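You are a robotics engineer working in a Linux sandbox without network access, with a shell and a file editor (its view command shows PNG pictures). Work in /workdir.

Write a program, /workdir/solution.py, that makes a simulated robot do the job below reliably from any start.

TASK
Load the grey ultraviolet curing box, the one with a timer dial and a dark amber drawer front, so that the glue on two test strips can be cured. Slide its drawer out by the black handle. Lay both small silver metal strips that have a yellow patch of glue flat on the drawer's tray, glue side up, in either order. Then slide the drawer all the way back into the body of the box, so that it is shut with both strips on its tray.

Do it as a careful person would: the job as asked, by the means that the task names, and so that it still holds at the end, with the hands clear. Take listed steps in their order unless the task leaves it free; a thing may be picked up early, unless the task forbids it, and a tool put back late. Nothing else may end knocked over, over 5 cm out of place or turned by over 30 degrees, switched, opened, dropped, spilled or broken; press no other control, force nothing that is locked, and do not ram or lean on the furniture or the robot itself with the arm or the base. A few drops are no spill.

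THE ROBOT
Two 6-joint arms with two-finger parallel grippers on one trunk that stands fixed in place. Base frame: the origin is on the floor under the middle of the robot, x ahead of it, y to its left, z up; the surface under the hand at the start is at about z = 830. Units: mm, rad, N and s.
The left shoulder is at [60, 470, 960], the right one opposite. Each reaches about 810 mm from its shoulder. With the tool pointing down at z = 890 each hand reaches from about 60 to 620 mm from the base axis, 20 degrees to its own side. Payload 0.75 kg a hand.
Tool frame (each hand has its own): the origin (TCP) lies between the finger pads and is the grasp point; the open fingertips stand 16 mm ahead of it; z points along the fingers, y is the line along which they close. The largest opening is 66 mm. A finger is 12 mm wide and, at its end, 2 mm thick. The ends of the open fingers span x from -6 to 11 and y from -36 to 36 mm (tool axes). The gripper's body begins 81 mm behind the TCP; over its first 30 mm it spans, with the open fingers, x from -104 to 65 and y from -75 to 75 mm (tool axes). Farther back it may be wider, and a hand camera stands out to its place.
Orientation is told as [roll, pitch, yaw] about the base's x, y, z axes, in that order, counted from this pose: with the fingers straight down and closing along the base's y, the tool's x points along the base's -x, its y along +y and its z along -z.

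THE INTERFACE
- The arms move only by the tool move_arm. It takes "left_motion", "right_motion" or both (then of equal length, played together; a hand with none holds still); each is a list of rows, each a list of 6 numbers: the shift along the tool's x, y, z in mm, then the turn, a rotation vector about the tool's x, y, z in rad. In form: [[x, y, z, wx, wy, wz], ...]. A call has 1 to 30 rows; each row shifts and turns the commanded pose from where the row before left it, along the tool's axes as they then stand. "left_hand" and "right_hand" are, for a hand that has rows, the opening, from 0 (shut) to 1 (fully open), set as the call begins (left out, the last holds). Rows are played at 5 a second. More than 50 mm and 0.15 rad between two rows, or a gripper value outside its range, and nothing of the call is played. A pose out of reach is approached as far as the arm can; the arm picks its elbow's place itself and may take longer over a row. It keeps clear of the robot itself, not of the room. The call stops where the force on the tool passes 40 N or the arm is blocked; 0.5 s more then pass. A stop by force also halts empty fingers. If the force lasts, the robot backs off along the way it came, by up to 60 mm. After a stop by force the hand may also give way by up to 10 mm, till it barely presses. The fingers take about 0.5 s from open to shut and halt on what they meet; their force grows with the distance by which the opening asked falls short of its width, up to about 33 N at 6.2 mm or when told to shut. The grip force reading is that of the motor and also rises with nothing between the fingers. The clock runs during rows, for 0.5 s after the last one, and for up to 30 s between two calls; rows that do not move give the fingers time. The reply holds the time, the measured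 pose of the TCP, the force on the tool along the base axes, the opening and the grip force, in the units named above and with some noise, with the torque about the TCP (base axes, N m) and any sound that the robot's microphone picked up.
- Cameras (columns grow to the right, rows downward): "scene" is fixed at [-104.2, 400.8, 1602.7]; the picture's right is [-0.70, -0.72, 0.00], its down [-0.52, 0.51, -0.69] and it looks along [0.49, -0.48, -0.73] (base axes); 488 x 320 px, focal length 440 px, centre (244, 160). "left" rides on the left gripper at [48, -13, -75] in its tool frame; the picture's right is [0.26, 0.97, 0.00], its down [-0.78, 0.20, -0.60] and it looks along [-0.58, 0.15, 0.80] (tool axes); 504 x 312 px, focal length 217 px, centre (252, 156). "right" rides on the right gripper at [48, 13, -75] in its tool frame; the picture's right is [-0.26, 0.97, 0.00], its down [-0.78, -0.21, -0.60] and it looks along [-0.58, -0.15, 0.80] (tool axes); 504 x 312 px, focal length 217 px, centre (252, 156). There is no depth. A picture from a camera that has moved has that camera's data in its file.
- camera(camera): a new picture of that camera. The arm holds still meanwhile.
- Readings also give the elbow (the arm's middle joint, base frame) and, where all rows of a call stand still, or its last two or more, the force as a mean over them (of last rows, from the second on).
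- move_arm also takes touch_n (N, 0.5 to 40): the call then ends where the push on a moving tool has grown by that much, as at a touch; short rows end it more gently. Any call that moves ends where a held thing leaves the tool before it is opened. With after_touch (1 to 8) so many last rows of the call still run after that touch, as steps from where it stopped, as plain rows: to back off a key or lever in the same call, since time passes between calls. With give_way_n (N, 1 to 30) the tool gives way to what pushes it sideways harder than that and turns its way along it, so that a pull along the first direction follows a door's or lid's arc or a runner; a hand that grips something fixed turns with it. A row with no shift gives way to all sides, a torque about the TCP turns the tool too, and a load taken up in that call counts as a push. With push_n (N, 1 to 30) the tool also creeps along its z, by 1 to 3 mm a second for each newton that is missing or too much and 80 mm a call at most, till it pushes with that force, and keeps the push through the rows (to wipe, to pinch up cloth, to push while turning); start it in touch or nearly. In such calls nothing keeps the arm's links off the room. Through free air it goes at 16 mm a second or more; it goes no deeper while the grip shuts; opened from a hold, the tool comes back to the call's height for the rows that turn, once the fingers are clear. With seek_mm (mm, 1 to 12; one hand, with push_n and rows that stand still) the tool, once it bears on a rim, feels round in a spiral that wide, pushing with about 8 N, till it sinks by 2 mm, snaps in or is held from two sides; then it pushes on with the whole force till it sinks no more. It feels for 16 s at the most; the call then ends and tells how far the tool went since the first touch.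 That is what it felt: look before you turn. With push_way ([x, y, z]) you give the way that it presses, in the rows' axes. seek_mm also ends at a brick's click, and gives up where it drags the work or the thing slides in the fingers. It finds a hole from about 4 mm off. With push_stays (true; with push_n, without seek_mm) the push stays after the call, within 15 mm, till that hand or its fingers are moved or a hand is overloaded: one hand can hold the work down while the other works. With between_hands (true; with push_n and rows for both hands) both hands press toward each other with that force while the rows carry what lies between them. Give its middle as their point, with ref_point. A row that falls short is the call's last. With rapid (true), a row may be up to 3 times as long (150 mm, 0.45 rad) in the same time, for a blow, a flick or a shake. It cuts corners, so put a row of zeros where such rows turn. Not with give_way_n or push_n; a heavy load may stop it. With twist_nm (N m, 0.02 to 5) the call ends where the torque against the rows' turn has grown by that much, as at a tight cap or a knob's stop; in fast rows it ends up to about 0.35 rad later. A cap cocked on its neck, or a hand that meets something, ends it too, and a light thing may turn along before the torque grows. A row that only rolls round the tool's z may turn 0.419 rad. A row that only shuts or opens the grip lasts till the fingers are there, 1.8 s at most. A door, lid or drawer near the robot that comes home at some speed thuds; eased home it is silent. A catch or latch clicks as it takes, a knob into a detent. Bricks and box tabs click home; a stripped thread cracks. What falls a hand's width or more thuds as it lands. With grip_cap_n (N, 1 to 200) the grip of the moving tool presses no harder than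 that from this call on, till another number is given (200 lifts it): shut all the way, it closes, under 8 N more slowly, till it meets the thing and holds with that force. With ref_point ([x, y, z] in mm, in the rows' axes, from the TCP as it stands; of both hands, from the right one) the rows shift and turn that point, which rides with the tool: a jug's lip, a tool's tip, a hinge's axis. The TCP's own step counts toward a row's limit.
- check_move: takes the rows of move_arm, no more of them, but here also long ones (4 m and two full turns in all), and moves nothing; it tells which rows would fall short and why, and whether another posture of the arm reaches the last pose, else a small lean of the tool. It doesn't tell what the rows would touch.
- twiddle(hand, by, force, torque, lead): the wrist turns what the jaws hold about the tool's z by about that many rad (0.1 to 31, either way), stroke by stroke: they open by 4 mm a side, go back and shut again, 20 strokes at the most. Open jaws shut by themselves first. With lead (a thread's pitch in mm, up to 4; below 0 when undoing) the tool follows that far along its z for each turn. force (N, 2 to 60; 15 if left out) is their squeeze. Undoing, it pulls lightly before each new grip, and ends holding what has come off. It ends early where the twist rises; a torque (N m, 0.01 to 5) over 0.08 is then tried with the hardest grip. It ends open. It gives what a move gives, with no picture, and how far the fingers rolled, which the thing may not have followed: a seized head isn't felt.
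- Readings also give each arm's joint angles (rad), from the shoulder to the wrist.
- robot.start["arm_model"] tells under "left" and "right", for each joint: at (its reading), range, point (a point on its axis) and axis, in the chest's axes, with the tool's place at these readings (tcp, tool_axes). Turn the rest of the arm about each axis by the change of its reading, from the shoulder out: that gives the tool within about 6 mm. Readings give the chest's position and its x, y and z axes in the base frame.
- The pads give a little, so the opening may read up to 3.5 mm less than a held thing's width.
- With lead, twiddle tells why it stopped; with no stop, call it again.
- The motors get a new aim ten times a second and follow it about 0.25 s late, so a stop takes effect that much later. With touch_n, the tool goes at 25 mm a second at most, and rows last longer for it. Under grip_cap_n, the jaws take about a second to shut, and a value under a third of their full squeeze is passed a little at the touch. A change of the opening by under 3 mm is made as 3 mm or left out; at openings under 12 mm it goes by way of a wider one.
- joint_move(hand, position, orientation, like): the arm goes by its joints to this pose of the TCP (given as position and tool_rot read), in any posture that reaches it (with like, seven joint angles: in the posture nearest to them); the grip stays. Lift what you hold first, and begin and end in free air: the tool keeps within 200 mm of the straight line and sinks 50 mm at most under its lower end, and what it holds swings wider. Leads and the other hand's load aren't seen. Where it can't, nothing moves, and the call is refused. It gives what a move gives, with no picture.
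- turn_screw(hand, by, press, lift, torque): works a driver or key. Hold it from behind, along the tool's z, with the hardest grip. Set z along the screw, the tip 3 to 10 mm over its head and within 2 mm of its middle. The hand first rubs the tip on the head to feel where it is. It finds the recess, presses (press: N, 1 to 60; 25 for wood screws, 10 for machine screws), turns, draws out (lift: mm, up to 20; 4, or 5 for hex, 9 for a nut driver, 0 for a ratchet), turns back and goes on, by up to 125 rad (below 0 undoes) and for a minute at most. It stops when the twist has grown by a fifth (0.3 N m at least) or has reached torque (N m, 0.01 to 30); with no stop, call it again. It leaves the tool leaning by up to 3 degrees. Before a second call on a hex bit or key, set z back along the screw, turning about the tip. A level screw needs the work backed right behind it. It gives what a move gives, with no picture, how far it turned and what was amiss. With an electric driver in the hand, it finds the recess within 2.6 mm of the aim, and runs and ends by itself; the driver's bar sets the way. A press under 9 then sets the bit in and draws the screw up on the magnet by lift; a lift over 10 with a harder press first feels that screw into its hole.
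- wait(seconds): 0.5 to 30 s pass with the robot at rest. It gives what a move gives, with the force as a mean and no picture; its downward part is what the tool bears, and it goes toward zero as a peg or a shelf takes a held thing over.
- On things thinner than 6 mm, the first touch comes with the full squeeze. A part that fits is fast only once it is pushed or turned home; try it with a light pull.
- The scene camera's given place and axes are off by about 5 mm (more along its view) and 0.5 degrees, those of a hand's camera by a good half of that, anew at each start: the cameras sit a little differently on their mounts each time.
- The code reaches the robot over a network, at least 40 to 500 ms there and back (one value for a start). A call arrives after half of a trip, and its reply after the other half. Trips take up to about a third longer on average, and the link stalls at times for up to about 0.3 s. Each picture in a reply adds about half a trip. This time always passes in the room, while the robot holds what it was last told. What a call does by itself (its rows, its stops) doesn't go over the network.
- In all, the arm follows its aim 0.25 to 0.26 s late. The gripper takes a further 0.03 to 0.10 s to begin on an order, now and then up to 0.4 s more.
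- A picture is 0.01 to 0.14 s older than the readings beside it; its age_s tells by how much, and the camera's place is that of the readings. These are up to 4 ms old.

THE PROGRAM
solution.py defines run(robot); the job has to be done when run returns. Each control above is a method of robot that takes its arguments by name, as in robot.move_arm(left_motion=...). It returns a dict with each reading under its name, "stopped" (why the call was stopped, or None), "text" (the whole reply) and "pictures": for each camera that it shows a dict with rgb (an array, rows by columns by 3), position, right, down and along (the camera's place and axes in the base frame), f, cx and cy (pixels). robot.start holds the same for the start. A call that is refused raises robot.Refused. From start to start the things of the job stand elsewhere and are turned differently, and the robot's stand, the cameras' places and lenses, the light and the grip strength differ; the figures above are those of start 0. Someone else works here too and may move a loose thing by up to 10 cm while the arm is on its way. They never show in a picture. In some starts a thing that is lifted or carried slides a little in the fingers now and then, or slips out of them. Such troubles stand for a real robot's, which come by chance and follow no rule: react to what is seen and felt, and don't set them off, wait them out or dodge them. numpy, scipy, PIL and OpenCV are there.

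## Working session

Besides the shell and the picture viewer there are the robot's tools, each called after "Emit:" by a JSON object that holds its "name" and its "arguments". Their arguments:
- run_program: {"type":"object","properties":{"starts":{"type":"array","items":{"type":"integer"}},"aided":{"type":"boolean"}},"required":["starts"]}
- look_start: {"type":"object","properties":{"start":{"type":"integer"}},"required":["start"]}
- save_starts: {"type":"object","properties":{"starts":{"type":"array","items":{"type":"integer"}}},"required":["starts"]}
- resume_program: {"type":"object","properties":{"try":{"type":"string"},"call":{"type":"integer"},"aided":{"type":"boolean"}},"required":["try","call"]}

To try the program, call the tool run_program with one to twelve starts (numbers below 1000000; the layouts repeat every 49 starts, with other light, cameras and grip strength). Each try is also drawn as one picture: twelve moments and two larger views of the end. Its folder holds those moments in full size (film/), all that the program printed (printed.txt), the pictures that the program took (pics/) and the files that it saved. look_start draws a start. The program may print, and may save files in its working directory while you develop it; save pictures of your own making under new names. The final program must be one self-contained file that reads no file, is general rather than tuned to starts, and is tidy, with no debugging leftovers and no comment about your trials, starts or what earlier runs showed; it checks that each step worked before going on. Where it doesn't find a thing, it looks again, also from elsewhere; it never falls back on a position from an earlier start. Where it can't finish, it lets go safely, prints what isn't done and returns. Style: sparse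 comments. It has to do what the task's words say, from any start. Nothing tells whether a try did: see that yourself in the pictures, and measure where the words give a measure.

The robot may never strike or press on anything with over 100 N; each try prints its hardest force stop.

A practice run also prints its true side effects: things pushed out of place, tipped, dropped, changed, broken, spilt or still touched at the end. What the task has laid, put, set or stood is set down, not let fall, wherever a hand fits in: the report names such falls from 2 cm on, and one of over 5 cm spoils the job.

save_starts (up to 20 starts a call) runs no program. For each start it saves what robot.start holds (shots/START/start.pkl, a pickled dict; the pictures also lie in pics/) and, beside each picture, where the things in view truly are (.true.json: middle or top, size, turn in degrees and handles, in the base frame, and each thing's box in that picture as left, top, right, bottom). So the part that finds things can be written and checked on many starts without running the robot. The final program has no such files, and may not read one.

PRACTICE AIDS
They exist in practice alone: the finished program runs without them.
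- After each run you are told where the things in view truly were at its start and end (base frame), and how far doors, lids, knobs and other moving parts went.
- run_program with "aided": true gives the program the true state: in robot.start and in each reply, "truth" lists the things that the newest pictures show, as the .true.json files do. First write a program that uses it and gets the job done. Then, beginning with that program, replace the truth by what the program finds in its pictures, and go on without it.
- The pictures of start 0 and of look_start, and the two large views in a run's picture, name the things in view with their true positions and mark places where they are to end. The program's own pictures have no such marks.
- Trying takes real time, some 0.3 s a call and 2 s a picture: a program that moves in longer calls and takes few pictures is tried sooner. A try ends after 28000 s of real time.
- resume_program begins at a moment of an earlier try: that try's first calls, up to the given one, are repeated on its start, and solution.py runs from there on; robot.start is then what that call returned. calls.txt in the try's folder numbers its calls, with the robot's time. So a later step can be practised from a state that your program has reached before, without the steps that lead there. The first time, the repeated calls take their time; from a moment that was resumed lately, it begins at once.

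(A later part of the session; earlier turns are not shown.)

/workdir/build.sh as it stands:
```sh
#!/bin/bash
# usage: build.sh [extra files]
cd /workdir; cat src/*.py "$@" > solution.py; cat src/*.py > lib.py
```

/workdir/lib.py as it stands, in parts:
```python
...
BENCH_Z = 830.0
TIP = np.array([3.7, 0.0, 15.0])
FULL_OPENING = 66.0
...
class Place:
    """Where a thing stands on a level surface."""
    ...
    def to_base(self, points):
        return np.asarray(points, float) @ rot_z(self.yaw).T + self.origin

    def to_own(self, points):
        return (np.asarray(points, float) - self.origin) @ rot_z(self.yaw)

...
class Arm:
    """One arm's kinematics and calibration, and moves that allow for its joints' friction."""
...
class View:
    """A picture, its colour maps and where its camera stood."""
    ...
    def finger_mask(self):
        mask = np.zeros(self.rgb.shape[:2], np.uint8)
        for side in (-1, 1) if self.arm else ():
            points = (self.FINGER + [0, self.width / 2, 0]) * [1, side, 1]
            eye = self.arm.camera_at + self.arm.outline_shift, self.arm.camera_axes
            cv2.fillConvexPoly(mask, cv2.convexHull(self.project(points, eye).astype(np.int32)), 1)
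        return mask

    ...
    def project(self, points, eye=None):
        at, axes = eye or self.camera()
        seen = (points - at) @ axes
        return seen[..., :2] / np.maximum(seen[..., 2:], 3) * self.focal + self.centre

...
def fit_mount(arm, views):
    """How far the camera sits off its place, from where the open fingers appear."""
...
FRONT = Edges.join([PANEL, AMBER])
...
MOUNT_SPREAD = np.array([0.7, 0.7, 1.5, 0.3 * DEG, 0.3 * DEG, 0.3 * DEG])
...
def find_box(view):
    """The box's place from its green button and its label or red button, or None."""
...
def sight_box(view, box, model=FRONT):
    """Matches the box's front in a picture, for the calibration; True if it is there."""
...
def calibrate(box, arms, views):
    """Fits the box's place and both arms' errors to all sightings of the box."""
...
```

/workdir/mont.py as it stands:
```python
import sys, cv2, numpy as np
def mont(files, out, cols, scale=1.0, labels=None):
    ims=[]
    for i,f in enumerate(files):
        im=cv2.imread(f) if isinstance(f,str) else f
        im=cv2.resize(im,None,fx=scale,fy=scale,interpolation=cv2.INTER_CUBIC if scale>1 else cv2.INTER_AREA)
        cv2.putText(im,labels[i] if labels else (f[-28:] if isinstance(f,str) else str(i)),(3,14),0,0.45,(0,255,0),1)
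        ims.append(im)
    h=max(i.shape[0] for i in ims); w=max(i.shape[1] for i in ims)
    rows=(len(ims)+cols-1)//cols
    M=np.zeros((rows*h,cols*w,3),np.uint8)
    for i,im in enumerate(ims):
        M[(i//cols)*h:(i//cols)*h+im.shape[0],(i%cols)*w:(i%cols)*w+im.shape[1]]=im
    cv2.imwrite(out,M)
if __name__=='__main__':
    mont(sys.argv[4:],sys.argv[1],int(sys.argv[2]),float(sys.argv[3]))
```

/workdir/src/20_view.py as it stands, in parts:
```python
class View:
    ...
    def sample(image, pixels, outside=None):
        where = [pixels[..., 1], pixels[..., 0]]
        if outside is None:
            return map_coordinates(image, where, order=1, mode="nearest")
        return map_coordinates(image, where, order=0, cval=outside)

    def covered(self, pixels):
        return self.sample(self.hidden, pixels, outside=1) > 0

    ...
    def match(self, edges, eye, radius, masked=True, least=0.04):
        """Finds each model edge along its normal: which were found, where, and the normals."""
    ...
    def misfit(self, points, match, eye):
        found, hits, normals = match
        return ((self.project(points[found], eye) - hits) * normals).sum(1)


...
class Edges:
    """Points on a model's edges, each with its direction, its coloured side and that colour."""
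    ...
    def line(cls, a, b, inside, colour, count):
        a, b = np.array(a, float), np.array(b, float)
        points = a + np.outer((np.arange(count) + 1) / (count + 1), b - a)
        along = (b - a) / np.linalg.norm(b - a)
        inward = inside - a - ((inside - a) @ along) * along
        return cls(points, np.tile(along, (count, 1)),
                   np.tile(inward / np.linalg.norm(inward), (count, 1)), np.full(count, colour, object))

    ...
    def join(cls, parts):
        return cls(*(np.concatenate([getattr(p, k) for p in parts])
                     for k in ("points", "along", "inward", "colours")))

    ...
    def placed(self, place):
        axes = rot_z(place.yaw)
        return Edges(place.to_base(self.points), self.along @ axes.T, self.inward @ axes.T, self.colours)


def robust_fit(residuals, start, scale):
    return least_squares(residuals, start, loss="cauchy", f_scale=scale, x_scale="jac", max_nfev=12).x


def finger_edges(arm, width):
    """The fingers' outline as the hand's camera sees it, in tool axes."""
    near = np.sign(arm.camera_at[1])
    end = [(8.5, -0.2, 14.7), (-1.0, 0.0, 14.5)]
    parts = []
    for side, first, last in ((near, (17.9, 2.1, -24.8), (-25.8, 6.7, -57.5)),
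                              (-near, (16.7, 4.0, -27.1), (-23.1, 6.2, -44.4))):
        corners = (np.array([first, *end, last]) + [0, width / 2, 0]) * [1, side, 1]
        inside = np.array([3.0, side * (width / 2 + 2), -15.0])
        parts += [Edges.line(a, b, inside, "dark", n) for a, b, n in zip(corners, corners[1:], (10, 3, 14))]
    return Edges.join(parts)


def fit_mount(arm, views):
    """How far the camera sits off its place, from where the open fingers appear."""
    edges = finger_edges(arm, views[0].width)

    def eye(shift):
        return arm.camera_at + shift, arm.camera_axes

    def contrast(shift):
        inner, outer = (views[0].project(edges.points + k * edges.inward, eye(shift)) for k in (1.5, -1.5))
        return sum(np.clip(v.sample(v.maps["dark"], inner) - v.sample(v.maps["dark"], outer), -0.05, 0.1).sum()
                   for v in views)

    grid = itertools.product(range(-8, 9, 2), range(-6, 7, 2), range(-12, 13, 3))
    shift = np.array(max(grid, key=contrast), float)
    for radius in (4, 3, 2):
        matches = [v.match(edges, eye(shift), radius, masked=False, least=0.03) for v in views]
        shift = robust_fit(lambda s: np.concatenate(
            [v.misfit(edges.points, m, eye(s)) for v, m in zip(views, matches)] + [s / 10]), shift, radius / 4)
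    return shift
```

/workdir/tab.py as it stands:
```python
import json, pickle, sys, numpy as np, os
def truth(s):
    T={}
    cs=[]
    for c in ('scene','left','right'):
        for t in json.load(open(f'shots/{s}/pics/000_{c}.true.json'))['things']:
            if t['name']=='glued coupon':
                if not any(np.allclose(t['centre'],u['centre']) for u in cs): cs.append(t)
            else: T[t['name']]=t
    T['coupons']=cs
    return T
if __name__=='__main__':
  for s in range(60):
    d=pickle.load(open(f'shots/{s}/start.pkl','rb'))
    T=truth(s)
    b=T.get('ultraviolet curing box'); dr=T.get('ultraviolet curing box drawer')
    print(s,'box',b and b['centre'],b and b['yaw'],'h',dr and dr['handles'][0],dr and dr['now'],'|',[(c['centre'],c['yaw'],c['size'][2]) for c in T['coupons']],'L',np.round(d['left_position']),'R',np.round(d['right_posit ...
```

```bash
cd /workdir && cat > tmp/load7.py <<'E'
import sys,pickle,time; sys.path.insert(0,'.')
from lib import *
from mont import mont
import tab
np.set_printoptions(precision=1,suppress=True,linewidth=190)
class F: pass
def load(s,run='007'):
    d=pickle.load(open(f'runs/{run}_start{s}/data.pkl','rb')); r=F(); r.start=d['start']
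    A={n:Arm(r,n) for n in ('left','right')}; V=[]
    for n in A: V.append(View(r.start['pictures'][n],A[n]))
    for e in d['extra']:
        if e[0]!='shot': continue
        a=A[e[1]]; a.reply=e[3]; v=View(d['log'][e[2]][2]['pictures'][e[1]],a); v.raw=d['log'][e[2]][2]['pictures'][e[1]]['rgb']; V.append(v)
    T=tab.truth(s); h=T['ultraviolet curing box drawer']['handles'][0]
    return A,V,T,Place(h[0],h[1],0,0)
def show(v,pts=(),eye=None):
    im=np.clip(255*(v.rgb[...,::-1]/255.)**.7,0,255).astype(np.uint8).copy()
    for P,c in pts:
        for u in v.project(np.asarray(P,float),eye):
            if np.abs(u).max()<2000: cv2.circle(im,tuple(np.round(u).astype(int).tolist()),1,c,-1)
    return im
E
cat > tmp/b4.py <<'E'
from load7 import *
out={}
for s in (0,4,9,13,27,35):
    A,V,T,tb=load(s); arms=list(A.values()); t=time.time()
    for a in arms:
        a.outline_shift=fit_mount(a,[v for v in V if v.arm is a][:4]); a.mount[:3]=a.outline_shift
    for v in V: v.hidden=v.finger_mask()
    box=find_box(V[2]); print(s,'find',box and (box.origin-tb.origin,np.degrees(box.yaw).round(1)),'%.1f'%(time.time()-t))
    box=calibrate(box,arms,V); ok=[]
    for v in V[3:]:
        ok.append(int(sight_box(v,box)))
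        if ok[-1]: box=calibrate(box,arms,V)
        print('   ',v.arm.name,ok[-1],v.panel and v.panel[1][0].sum(),box.origin-tb.origin,np.degrees(box.yaw).round(2),np.degrees(v.arm.offsets),v.arm.mount[:3]-v.arm.outline_shift,np.degrees(v.arm.mount[3:]),np.degrees(v.play)) if s==0 or v is V[-1] or v is V[11] else None
    print(ok,'%.1f'%(time.time()-t))
    out[s]=(A,V,T,tb,box)
pickle.dump(out,open('tmp/cal.pkl','wb'))
E
cd /workdir && PYTHONPATH=tmp python tmp/b4.py
```

```text
Traceback (most recent call last):
  File "/workdir/tmp/b4.py", line 1, in <module>
    from load7 import *
  File "/workdir/tmp/load7.py", line 2, in <module>
    from lib import *
  File "/workdir/lib.py", line 10, in <module>
    import cv2
ModuleNotFoundError: No module named 'cv2'
```

```bash
cd /workdir && echo $PYTHONPATH; python tmp/b4.py
```

```text
0 find (array([6.3, 6.9, 0. ]), np.float64(1.2)) 0.3
    left 1 107 [-0.1  5.   0. ] 0.99 [-0.  -0.1  0.  -1.6 -0.5  0.4] [-0.  -0.  -0.1] [0. 0. 0.] [-0.  -0.  -0.  -0.1  0.  -0. ]
    left 1 85 [0.2 1.6 0. ] 0.57 [ 0.   0.2 -0.1 -1.4 -0.9  0.4] [-0. -0.  0.] [-0.  0.  0.] [ 0.   0.1  0.  -0.1 -0.   0. ]
    left 1 101 [ 0.1 -1.8  0. ] -0.31 [ 0.  -0.1  0.3 -1.3 -1.6  1. ] [ 0.  -0.1  0.8] [-0. -0.  0.] [-0.  -0.   0.1  0.  -0.   0.1]
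    left 1 72 [-0.2 -1.5  0. ] -0.29 [-0.  -0.1  0.3 -1.4 -1.5  1. ] [-0.  -0.   0.5] [ 0.1 -0.   0. ] [-0.   0.  -0.  -0.2  0.1  0.1]
    left 1 89 [-0.3 -1.7  0. ] -0.34 [ 0.  -0.   0.2 -1.4 -1.4  1. ] [ 0.1 -0.   0.5] [ 0.1 -0.   0. ] [ 0.  0.  0. -0.  0. -0.]
    left 1 74 [-0.1 -1.3  0. ] -0.12 [ 0.  -0.1  0.2 -1.4 -1.5  0.8] [ 0.1 -0.3  0.6] [-0.1 -0.1  0.1] [-0.  -0.   0.   0.1 -0.  -0.2]
    left 1 45 [ 0.7 -1.8  0. ] 0.09 [-0.   0.1  0.1 -1.3 -1.4  0.6] [ 0.1 -0.8  1.1] [-0.3 -0.1  0.1] [ 0.   0.1  0.   0.4  0.1 -0.2]
    left 1 74 [ 0.7 -1.7  0. ] 0.11 [ 0.   0.1  0.1 -1.3 -1.4  0.6] [ 0.1 -0.8  1.1] [-0.3 -0.1  0.1] [-0.  -0.1 -0.  -0.1  0.  -0. ]
    left 1 79 [ 0.4 -1.5  0. ] 0.15 [ 0.   0.1  0.1 -1.4 -1.4  0.6] [ 0.1 -0.8  0.9] [-0.3 -0.   0.1] [ 0.  -0.  -0.1 -0.3  0.2  0.1]
    right 0 None [ 0.4 -1.5  0. ] 0.15 [ 0.  0. -0. -0.  0. -0.] [0. 0. 0.] [-0.  0. -0.] [0. 0. 0. 0. 0. 0.]
    right 0 None [ 0.4 -1.5  0. ] 0.15 [ 0.  0. -0. -0.  0. -0.] [0. 0. 0.] [-0.  0. -0.] [0. 0. 0. 0. 0. 0.]
    right 1 84 [-1.7 -4.3  0. ] -0.23 [-0.1  0.1 -0.2 -1.1 -0.  -2. ] [-0.1  0.1  0.3] [ 0.   0.1 -0. ] [-0.   0.  -0.  -0.  -0.  -0.1]
    right 1 119 [-2.3 -5.6  0. ] -0.4 [ 0.2  0.3 -0.3 -1.2  0.5 -1.7] [-0.2  0.1  0.6] [-0.1  0.1 -0. ] [ 0.1  0.1  0.   0.1 -0.  -0.2]
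    right 1 79 [-2.1 -5.6  0. ] -0.39 [ 0.3  0.3 -0.2 -1.2  0.8 -1.6] [-0.2  0.2  1.3] [-0.2 -0.  -0.1] [ 0.1  0.   0.1  0.1  0.3 -0.1]
    right 1 50 [-2.  -5.3  0. ] -0.36 [ 0.3  0.3 -0.2 -1.3  0.9 -1.5] [-0.2  0.3  1.6] [-0.2  0.  -0.1] [-0.   0.   0.  -0.   0.3  0.1]
    right 1 46 [-2.  -5.2  0. ] -0.35 [ 0.3  0.3 -0.2 -1.4  0.9 -1.5] [-0.2  0.3  1.6] [-0.2 -0.  -0.1] [-0.   0.1  0.  -0.1  0.1  0.1]
    right 1 52 [-1.7 -4.7  0. ] -0.32 [ 0.4  0.4 -0.2 -1.7  0.8 -1.3] [-0.1 -0.1  1.9] [-0.4 -0.1 -0. ] [ 0.1 -0.   0.1 -0.  -0.1  0.4]
    right 0 None [-1.7 -4.7  0. ] -0.32 [ 0.4  0.4 -0.2 -1.7  0.8 -1.3] [-0.1 -0.1  1.9] [-0.4 -0.1 -0. ] [0. 0. 0. 0. 0. 0.]
    right 0 None [-1.7 -4.7  0. ] -0.32 [ 0.4  0.4 -0.2 -1.7  0.8 -1.3] [-0.1 -0.1  1.9] [-0.4 -0.1 -0. ] [0. 0. 0. 0. 0. 0.]
[1, 1, 1, 1, 1, 1, 1, 1, 1, 0, 0, 1, 1, 1, 1, 1, 1, 0, 0] 6.8
4 find (array([  0.9, -16.8,   0. ]), np.float64(-0.9)) 0.4
    left 1 82 [-5. -3.  0.] 0.36 [ 0.   0.1 -0.1 -1.3  0.9 -2.9] [-0.3 -0.8 -1.1] [-0.   0.2  0.1] [ 0.  -0.  -0.1 -0.1  0.3  0.1]
    right 0 None [-4.2 -0.5  0. ] 0.62 [-0.5 -0.4  0.2  1.6  1.3  3.5] [ 0.1  0.2 -0.5] [-0.1  0.1  0. ] [0. 0. 0. 0. 0. 0.]
[1, 1, 1, 1, 1, 1, 1, 1, 1, 0, 0, 1, 1, 1, 1, 0, 0, 0] 5.6
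9 find (array([  9.1, -12. ,   0. ]), np.float64(-0.3)) 0.3
    left 1 89 [-1.7 -5.3  0. ] -0.05 [ 0.   0.3 -0.6 -1.4  1.1 -0.2] [ 1.1 -2.3 -4.7] [-0.3 -0.2  0.3] [-0.1  0.1 -0.1 -0.1  0.1  0.2]
    right 0 None [-0.7 -3.7  0. ] 0.12 [ 0.1 -0.   0.2 -0.7  0.2 -2. ] [-0.  -0.  -0.8] [-0.1  0.2 -0. ] [0. 0. 0. 0. 0. 0.]
[1, 1, 1, 1, 1, 1, 1, 1, 1, 0, 1, 1, 1, 1, 1, 0, 0, 0, 0] 5.9
13 find (array([-1.9, -7.3,  0. ]), np.float64(1.6)) 0.2
    left 1 86 [-5.9  3.4  0. ] 0.66 [-0.   0.1  0.   0.4  1.7  1.2] [-0.4 -0.9 -2.8] [-0.3  0.3  0.2] [ 0.1 -0.  -0.1 -0.1  0.2  0.1]
    right 0 None [-8.   2.6  0. ] 0.29 [-0.  -0.6  0.6  1.   2.6 -4. ] [ 0.5  0.2 -0.5] [-0.4  0.  -0.1] [0. 0. 0. 0. 0. 0.]
[1, 1, 1, 1, 1, 1, 1, 1, 1, 0, 0, 1, 1, 1, 1, 0, 0, 0, 0] 5.4
27 find (array([ 16.2, -21.2,   0. ]), np.float64(-0.0)) 0.3
    left 1 94 [ 3.7 -4.9  0. ] 0.43 [ 0.   0.1 -1.2 -1.8  1.2 -0.5] [ -1.8  -0.9 -13.2] [-0.4  0.2  0.2] [ 0.1  0.  -0.2  0.5 -0.  -0.3]
    right 0 None [ 6.8 -1.8  0. ] 0.77 [ 1.2 -0.3  0.1 -2.6 -2.4  0.7] [ 0.2 -0.3 -1.8] [-0.5  0.1  0.1] [0. 0. 0. 0. 0. 0.]
[1, 1, 1, 1, 1, 1, 1, 1, 1, 0, 1, 1, 1, 1, 1, 1, 0, 1, 1, 0] 9.3
35 find (array([-13.7,  -1.3,   0. ]), np.float64(-1.5)) 0.2
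    left 1 85 [-5.1  6.7  0. ] 1.16 [-0.  -0.7  0.3  1.   1.1  0.5] [-0.2 -0.2 -2.3] [0.1 0.4 0.1] [ 0.   0.  -0.  -0.2  0.6  0.2]
    right 0 None [-5.1  5.2  0. ] 1.04 [ 0.6 -0.2 -0.3  0.2 -0.5  0.3] [-0.2  0.4 -0.1] [-0.1  0.3 -0.1] [0. 0. 0. 0. 0. 0.]
[1, 1, 1, 1, 1, 1, 1, 1, 1, 0, 1, 1, 1, 1, 1, 0, 0, 0, 0] 6.3
```

```bash
cd /workdir && cat > tmp/b5.py <<'E'
from load7 import *
out=pickle.load(open('tmp/cal.pkl','rb'))
for s in out:
    A,V,T,tb,box=out[s]
    for a in A.values():
        print(s,a.name,a.outline_shift,'mount',a.mount[:3],[fit_mount(a,[v]).round(0).tolist() for v in V if v.arm is a][:7])
A,V,T,tb,box=out[27]; ims=[]
for v in V[2:11]:
    a=v.arm; im=show(v,[(FRONT.placed(box).points,(0,255,0))])
    for u in v.project(finger_edges(a,v.width).points,(a.camera_at+a.outline_shift,a.camera_axes)): cv2.circle(im,tuple(np.round(u).astype(int).tolist()),1,(255,0,255),-1)
    ims.append(im)
mont(ims,'tmp/m.png',3,1)
E
python tmp/b5.py
```

```text
0 left [-5.4  4.3 -2.7] mount [-5.4  3.5 -1.7] [[-5.0, 4.0, 1.0], [-5.0, 4.0, -2.0], [-6.0, 4.0, -3.0], [-5.0, 4.0, 2.0], [-5.0, 4.0, -2.0], [-5.0, 4.0, 1.0], [-9.0, 2.0, 12.0]]
0 right [  0.6   1.9 -12.1] mount [  0.5   1.8 -10.2] [[2.0, 2.0, -7.0], [1.0, 2.0, -10.0], [0.0, 2.0, -12.0], [1.0, 2.0, -12.0], [-4.0, 4.0, 2.0], [-3.0, 4.0, 5.0], [1.0, 2.0, -11.0]]
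4 left [ 1.   0.1 -1.5] mount [ 0.8 -0.6 -2.8] [[1.0, 0.0, -2.0], [1.0, 0.0, -2.0], [0.0, -0.0, -7.0], [-4.0, 2.0, -9.0], [-4.0, -2.0, 8.0], [-4.0, -2.0, 6.0], [0.0, -0.0, -7.0]]
4 right [-0.5 -0.8 -2.4] mount [-0.4 -0.6 -2.9] [[-0.0, -1.0, -3.0], [-1.0, -1.0, -2.0], [-4.0, -3.0, -1.0], [-5.0, 1.0, 9.0], [-5.0, 1.0, 9.0], [-6.0, 1.0, 8.0], [-5.0, 1.0, 10.0]]
9 left [-2.5  3.5  6.7] mount [-1.4  1.2  2. ] [[0.0, 1.0, 0.0], [-3.0, 3.0, 6.0], [-3.0, 3.0, 6.0], [-2.0, 0.0, -13.0], [-7.0, 1.0, 16.0], [-5.0, -1.0, 8.0], [-3.0, 3.0, 5.0]]
9 right [-3.6 -0.1  1.7] mount [-3.6 -0.2  0.9] [[-4.0, -0.0, 2.0], [-4.0, -0.0, 2.0], [-4.0, -0.0, -1.0], [-8.0, 2.0, 13.0], [-8.0, 2.0, 13.0], [-9.0, 2.0, 11.0], [-8.0, 2.0, 13.0]]
13 left [-1.6  1.9  2.7] mount [-1.9  1.2 -0.7] [[-1.0, 2.0, 2.0], [-2.0, 2.0, 1.0], [-3.0, 2.0, -2.0], [-8.0, 4.0, -11.0], [-6.0, -0.0, 13.0], [-7.0, -0.0, 10.0], [-2.0, 2.0, -1.0]]
13 right [-1.6 -2.3  0.3] mount [-1.1 -2.1 -0.3] [[2.0, 0.0, -3.0], [2.0, 0.0, -3.0], [-1.0, -2.0, 1.0], [-3.0, 2.0, 8.0], [-4.0, 2.0, 5.0], [-4.0, 2.0, 6.0], [-4.0, 2.0, 6.0]]
27 left [ 5.1 -0.1 15.5] mount [ 3.3 -0.8  2.8] [[2.0, -1.0, -6.0], [-2.0, 2.0, -3.0], [-6.0, -0.0, 8.0], [5.0, -0.0, 16.0], [-6.0, -0.0, 8.0], [5.0, -0.0, 15.0], [-2.0, 2.0, -3.0]]
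27 right [ 2.5  0.2 -2.5] mount [ 2.6 -0.1 -4.3] [[3.0, 0.0, -3.0], [2.0, 0.0, -2.0], [-2.0, 2.0, 8.0], [-5.0, -0.0, 11.0], [-2.0, 2.0, 8.0], [-3.0, 2.0, 4.0], [-3.0, 2.0, 2.0]]
35 left [-0.2  0.4 -2.9] mount [-0.5  0.1 -4.8] [[-0.0, 0.0, -3.0], [-1.0, 0.0, -8.0], [-1.0, 0.0, -8.0], [-6.0, 3.0, -16.0], [-5.0, -2.0, 7.0], [-0.0, 0.0, -3.0], [-1.0, 0.0, -6.0]]
35 right [ 2.5 -0.8 -6.9] mount [ 2.3 -0.4 -7. ] [[3.0, -1.0, -7.0], [3.0, -1.0, -7.0], [6.0, -1.0, 15.0], [6.0, -1.0, 15.0], [-3.0, 1.0, 0.0], [-3.0, 1.0, -0.0], [2.0, -1.0, -10.0]]
```

View /workdir/tmp/m.png

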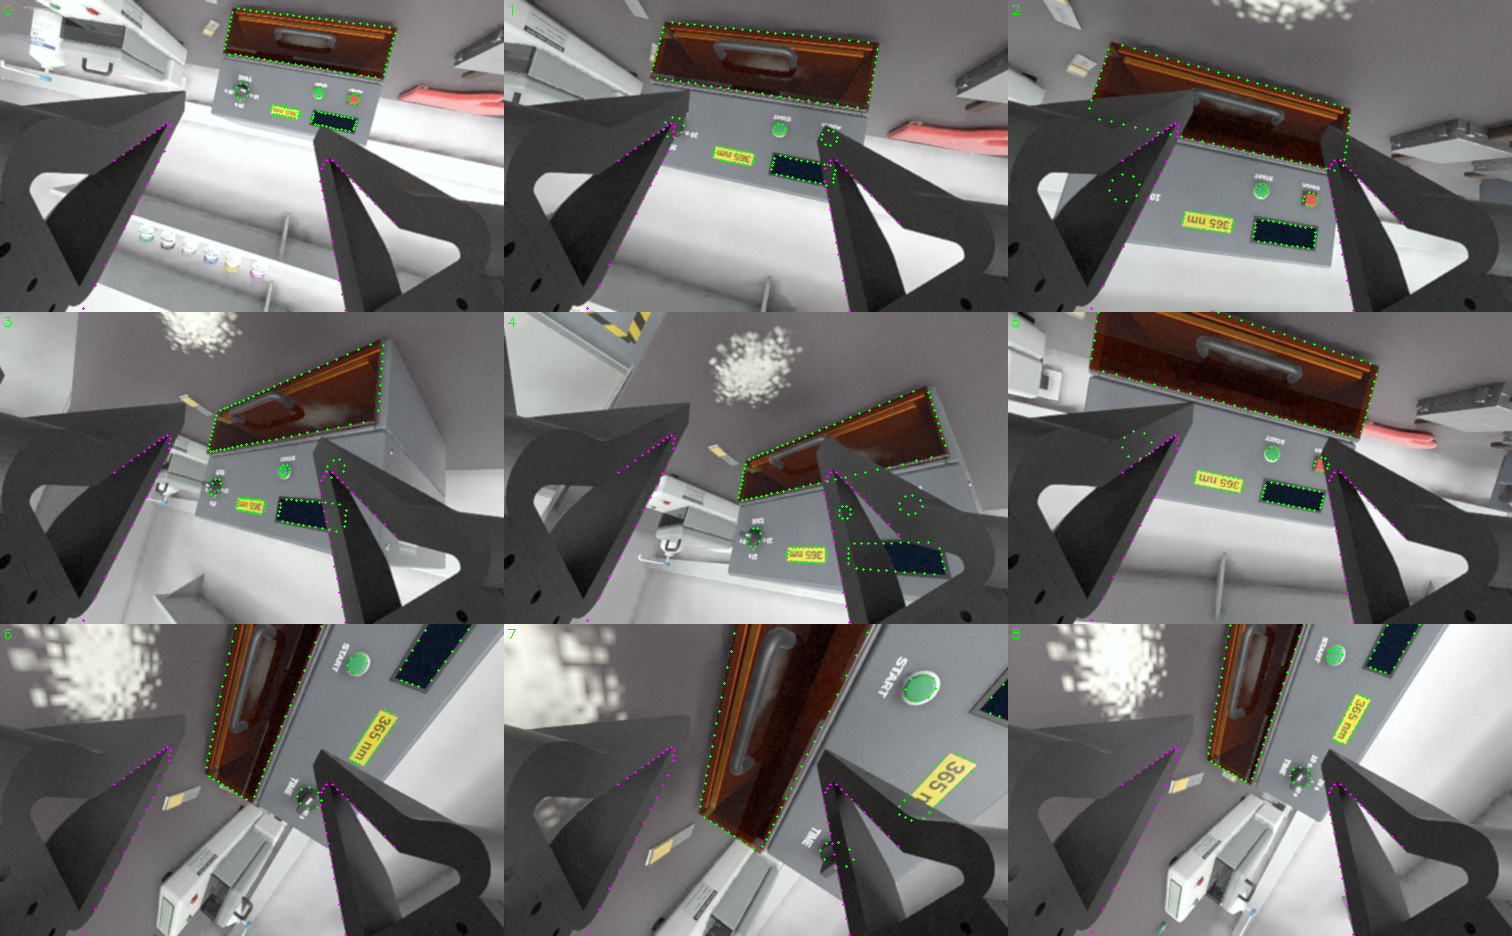

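```bash
cd /workdir && cat > tmp/b6.py <<'E'
from load7 import *
out=pickle.load(open('tmp/cal.pkl','rb'))
ims=[]
for s,ids in ((0,(0,2,6)),(0,(1,11,14))):
    A,V,T,tb,box=out[s]; a=V[ids[0]].arm; sh=fit_mount(a,[V[ids[0]]])
    for i in ids:
        v=V[i]; im=np.clip(255*(v.rgb[...,::-1]/255.)**.55,0,255).astype(np.uint8).copy()
        im=cv2.resize(im[30:230,60:440],None,fx=2,fy=2,interpolation=cv2.INTER_CUBIC)
        for u in v.project(finger_edges(a,v.width).points,(a.camera_at+sh,a.camera_axes)): cv2.circle(im,tuple(np.round((u-[60,30]+.5)*2-.5).astype(int).tolist()),1,(255,0,255),-1)
        ims.append(im)
mont([ims[i] for i in (0,3,1,4,2,5)],'tmp/m.png',2,1)
E
python tmp/b6.py
```

```text
(no output)
```

View /workdir/tmp/m.png

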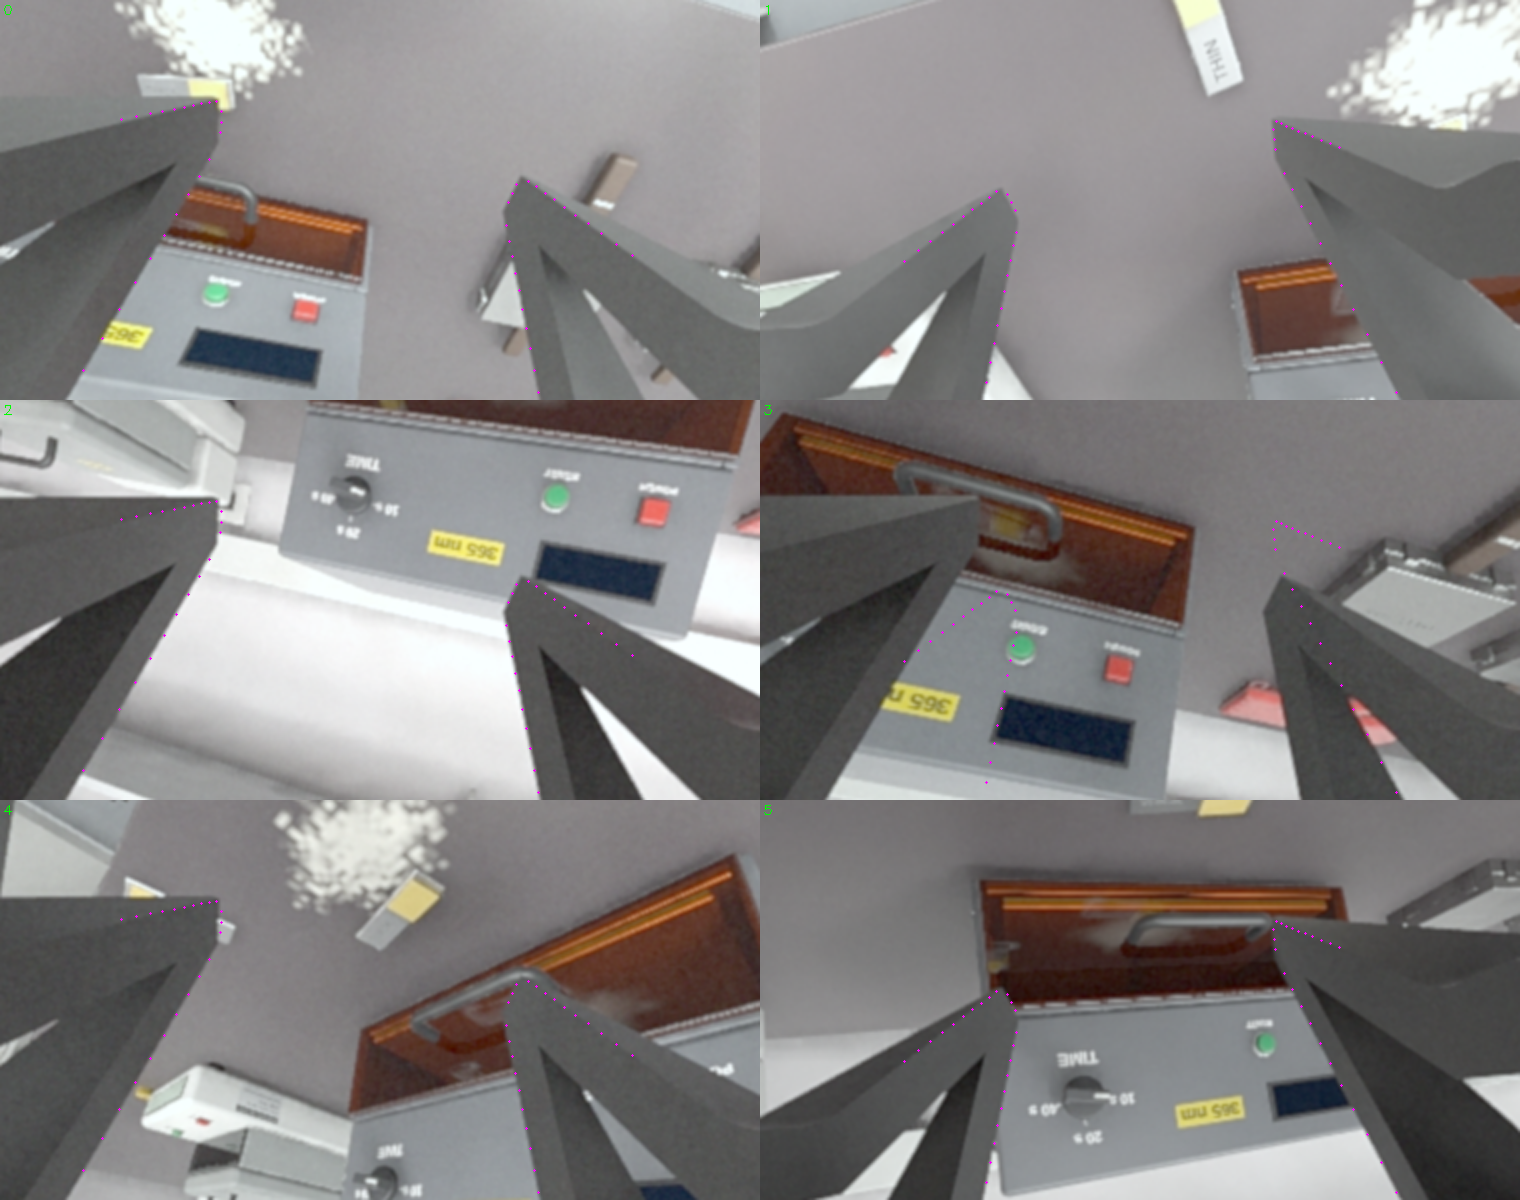

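```bash
cd /workdir && cat > tmp/b7.py <<'E'
from load7 import *
R=[];ims=[]
for s in range(60):
    r=F(); r.start=pickle.load(open(f'shots/{s}/start.pkl','rb'))
    for n in ('left','right'):
        a=Arm(r,n); v=View(r.start['pictures'][n],a)
        sh=fit_mount(a,[v]); e=finger_edges(a,v.width); eye=(a.camera_at+sh,a.camera_axes)
        m=v.match(e,eye,2,masked=False,least=.03); res=v.misfit(e.points,m,eye)
        R.append((s,n,sh@a.camera_axes,(abs(res)<1).sum(),v.width))
        im=np.clip(255*(v.rgb[...,::-1]/255.)**.55,0,255).astype(np.uint8).copy()
        for u in v.project(e.points,eye): cv2.circle(im,tuple(np.round(u).astype(int).tolist()),1,(255,0,255),-1)
        ims.append(im[20:250,60:440])
D=np.array([r[2] for r in R]); print(D.mean(0),D.std(0),np.median(abs(D),0)*1.48,D[::2].mean(0),D[1::2].mean(0),min(r[4] for r in R))
o=list(np.argsort(-np.linalg.norm(D/[2,2,4],axis=1))[:8])+list(np.argsort([r[3] for r in R])[:4])
for i in o: print(R[i])
mont([ims[i] for i in o],'tmp/m.png',4,1,[str(R[i][:2]) for i in o])
E
python tmp/b7.py
```

```text
[ 0.2  0.9 -1.4] [1.8 1.8 3.5] [1.9 2.2 4.2] [ 0.1  0.5 -0.9] [ 0.3  1.3 -2. ] 65.9
(52, 'left', array([-1.8,  7.6, -8.8]), np.int64(31), 66.1)
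(28, 'right', array([4.8, 4.1, 0.5]), np.int64(54), 66.0)
(36, 'right', array([ 4. ,  3.4, -7. ]), np.int64(48), 66.0)
(41, 'right', array([4. , 4.6, 2. ]), np.int64(49), 65.9)
(38, 'right', array([ 1.8,  3.6, -8. ]), np.int64(48), 65.9)
(17, 'left', array([ 1. ,  3.1, -8.6]), np.int64(47), 66.0)
(22, 'right', array([-1.4,  3.4, -7.5]), np.int64(50), 65.9)
(0, 'left', array([3.1, 3.6, 4.4]), np.int64(44), 65.9)
(52, 'left', array([-1.8,  7.6, -8.8]), np.int64(31), 66.1)
(50, 'left', array([0.3, 2.4, 8.1]), np.int64(34), 66.0)
(46, 'left', array([ 1.4, -1.3,  2.7]), np.int64(41), 66.0)
(29, 'right', array([ 2. , -1.5, -2.8]), np.int64(43), 66.0)
```

View /workdir/tmp/m.png

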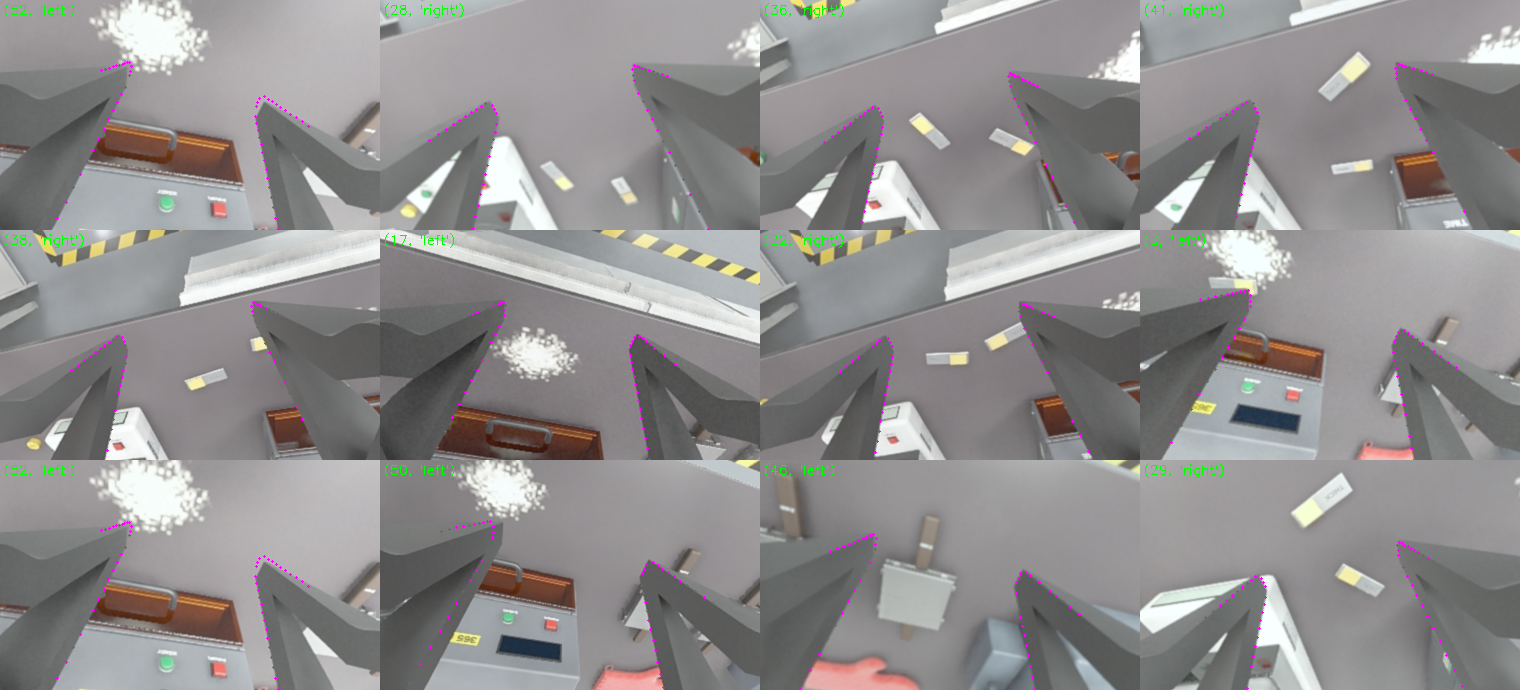

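```bash
cd /workdir && python - <<'E'
p='src/20_view.py'; s=open(p).read()
old=s[s.index("def finger_edges"):]
new='''def finger_edges(arm, width):
    """The fingers' edges as the hand's camera sees them when they point down, in tool axes."""
    near = np.sign(arm.camera_at[1])
    end = [(8.3, -0.2, 16.3), (-1.2, 0.0, 16.1)]
    parts = []
    for side, first, last in ((near, (17.7, 2.1, -23.2), (-26.0, 6.7, -55.9)),
                              (-near, (16.5, 4.0, -25.5), (-23.3, 6.2, -42.8))):
        corners = (np.array([first, *end, last]) + [0, width / 2, 0]) * [1, side, 1]
        inside = np.array([3.0, side * (width / 2 + 2), -15.0])
        parts += [Edges.line(a, b, inside, "dark", n) for a, b, n in zip(corners, corners[1:], (10, 4, 14))]
    return Edges.join(parts)


def fit_mount(view):
    """How far a hand's camera sits off its place, from where the open fingers appear."""
    arm = view.arm
    edges = finger_edges(arm, view.width)

    def eye(shift):
        return arm.camera_at + shift, arm.camera_axes

    def contrast(shift):
        inner, outer = (view.sample(view.maps["dark"], view.project(edges.points + k * edges.inward, eye(shift)))
                        for k in (1.5, -1.5))
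        return np.clip(inner - outer, -0.05, 0.06).sum()

    def refined(shift):
        for radius in (4, 3, 2):
            match = view.match(edges, eye(shift), radius, masked=False, least=0.025)
            shift = robust_fit(lambda s: np.r_[view.misfit(edges.points, match, eye(s)), s / 10], shift, radius / 4)
        return (np.abs(view.misfit(edges.points, match, eye(shift))) < 0.8).sum(), shift

    grid = np.array(list(itertools.product(np.arange(-6, 6.1, 1.5), np.arange(-6, 6.1, 1.5), range(-12, 13, 3))))
    best = sorted(grid @ arm.camera_axes.T, key=contrast)[-8:]
    count, shift = max(map(refined, best), key=lambda fit: fit[0])
    return shift if count >= 36 else np.zeros(3)
'''
open(p,'w').write(s.replace(old,new))
p='src/00_head.py'; s=open(p).read(); open(p,'w').write(s.replace("TIP = np.array([3.7, 0.0, 15.0])","TIP = np.array([3.5, 0.0, 16.0])"))
E
./build.sh; sed -i 's/fit_mount(a,\[v\])/fit_mount(v)/' tmp/b7.py; python tmp/b7.py
cat > tmp/b8.py <<'E'
from load7 import *
import lib
out={}
for s in (0,4,9,13,27,35):
    A,V,T,tb=load(s); arms=list(A.values()); t=time.time()
    for a,v in zip(arms,V):
        a.outline_shift=fit_mount(v); a.mount[:3]=a.outline_shift
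    for v in V: v.hidden=v.finger_mask()
    box=find_box(V[2]); box=calibrate(box,arms,V); ok=[]
    for v in V[3:]+V[:2]:
        ok.append(int(sight_box(v,box)))
        if ok[-1]: box=calibrate(box,arms,V)
    out[s]=pickle.loads(pickle.dumps((A,V,T,tb,box)))
    print(s,ok,box.origin-tb.origin)
    m=lib.MOUNT_SPREAD.copy(); lib.MOUNT_SPREAD[:3]=10; box=calibrate(box,arms,V); lib.MOUNT_SPREAD[:]=m
    print('   loose',box.origin-tb.origin,[(a.mount[:3]-a.outline_shift) for a in arms])
pickle.dump(out,open('tmp/cal.pkl','wb'))
E
python tmp/b8.py
```

```text
[ 0.2  0.1 -0. ] [1.8 1.8 3.3] [1.9 1.9 3.6] [ 0.  -0.4  0.5] [ 0.4  0.5 -0.5] 65.9
(28, 'right', array([4.9, 3.3, 1.9]), np.int64(56), 66.0)
(50, 'right', array([-2.6, -3.8,  7.5]), np.int64(50), 66.0)
(41, 'right', array([4. , 3.8, 3.4]), np.int64(51), 65.9)
(36, 'right', array([ 4. ,  2.5, -5.5]), np.int64(50), 66.0)
(5, 'left', array([-3.2, -3.6,  4.7]), np.int64(47), 66.0)
(3, 'right', array([ 2.6, -4.2, -3.4]), np.int64(54), 66.0)
(0, 'left', array([3. , 2.8, 5.8]), np.int64(46), 65.9)
(55, 'right', array([-4.6, -1. , -0.7]), np.int64(52), 66.0)
(46, 'left', array([ 1.4, -2.1,  4. ]), np.int64(42), 66.0)
(51, 'left', array([2.4, 3.2, 1.5]), np.int64(44), 66.0)
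(59, 'left', array([ 1.1, -3.8,  2.1]), np.int64(45), 65.9)
(0, 'left', array([3. , 2.8, 5.8]), np.int64(46), 65.9)
0 [1, 1, 1, 1, 1, 1, 1, 1, 1, 0, 1, 1, 1, 1, 1, 0, 1, 0, 0, 1, 0] [-0.6 -4.5  0. ]
   loose [-1.9 -2.9  0. ] [array([-1.3, -2.7, -6. ]), array([-1.1, -1.2, -1.3])]
4 [1, 1, 1, 1, 1, 1, 1, 1, 1, 0, 0, 1, 1, 1, 1, 0, 0, 0, 1, 0] [-3.6 -0.5  0. ]
   loose [-5.9 -2.6  0. ] [array([-0.9, -2. , -3.3]), array([ 2.3,  1.9, -4.4])]
9 [1, 1, 1, 1, 1, 1, 1, 1, 1, 0, 1, 1, 1, 1, 1, 0, 0, 0, 0, 1, 0] [-2.9 -1.4  0. ]
   loose [-4.5 -1.5  0. ] [array([-0. , -2.5, -3.2]), array([-0.4,  0.5, -4.3])]
13 [1, 1, 1, 1, 1, 1, 1, 1, 1, 0, 0, 1, 1, 1, 1, 0, 0, 0, 0, 1, 0] [-11.7   1.5   0. ]
   loose [-13.6   1.8   0. ] [array([-3.5, -3.1, -9.7]), array([ 2. , -0.4, -0.2])]
27 [1, 1, 1, 1, 1, 1, 1, 1, 1, 0, 1, 1, 1, 1, 1, 1, 0, 1, 1, 0, 1, 0] [2.5 1.7 0. ]
   loose [ 1. -0.  0.] [array([-0.3, -2.3, -1. ]), array([ 1.3,  0.1, -5.6])]
35 [1, 1, 1, 1, 1, 1, 1, 1, 1, 0, 1, 1, 1, 1, 1, 0, 0, 0, 0, 1, 0] [-4.4  5.   0. ]
   loose [-5.8  4.9  0. ] [array([-0.8, -0.7, -3.7]), array([-2. ,  3.3, -4.7])]
```

```bash
cd /workdir && cat > tmp/b9.py <<'E'
from load7 import *
out=pickle.load(open('tmp/cal.pkl','rb'))
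ims=[];lab=[]
for s in out:
    A,V,T,tb,box=out[s]; C=[]
    for k,c in enumerate(T['coupons']):
        p=Place(*box.to_base(tb.to_own([*c['centre'][:2],830])),np.radians(c['yaw'])+box.yaw)
        for i,v in enumerate(V):
            P=p.to_base([(40,12.5,4),(40,-12.5,4),(-40,-12.5,4),(-40,12.5,4)]); u=v.project(P)
            if v.covered(u).any(): continue
            C.append((-np.ptp(u,axis=0).max(),i,k,u,c['size'][2]))
    C.sort(key=lambda c:c[0])
    for _,i,k,u,h in C[:5]:
        v=V[i]; m=u.mean(0).round(); im=np.clip(255*(v.rgb[...,::-1]/255.)**.8,0,255).astype(np.uint8)
        im=cv2.resize(cv2.getRectSubPix(im,(101,101),tuple(m)),None,fx=2.5,fy=2.5,interpolation=cv2.INTER_CUBIC)
        for q in u: cv2.circle(im,tuple(np.round((q-m+50.5)*2.5-.5).astype(int).tolist()),2,(255,0,255),-1)
        ims.append(im); lab.append(f'{s} {v.arm.name} {i} h{h}')
mont(ims,'tmp/m.png',6,1,lab)
E
python tmp/b9.py
```

```text
(no output)
```

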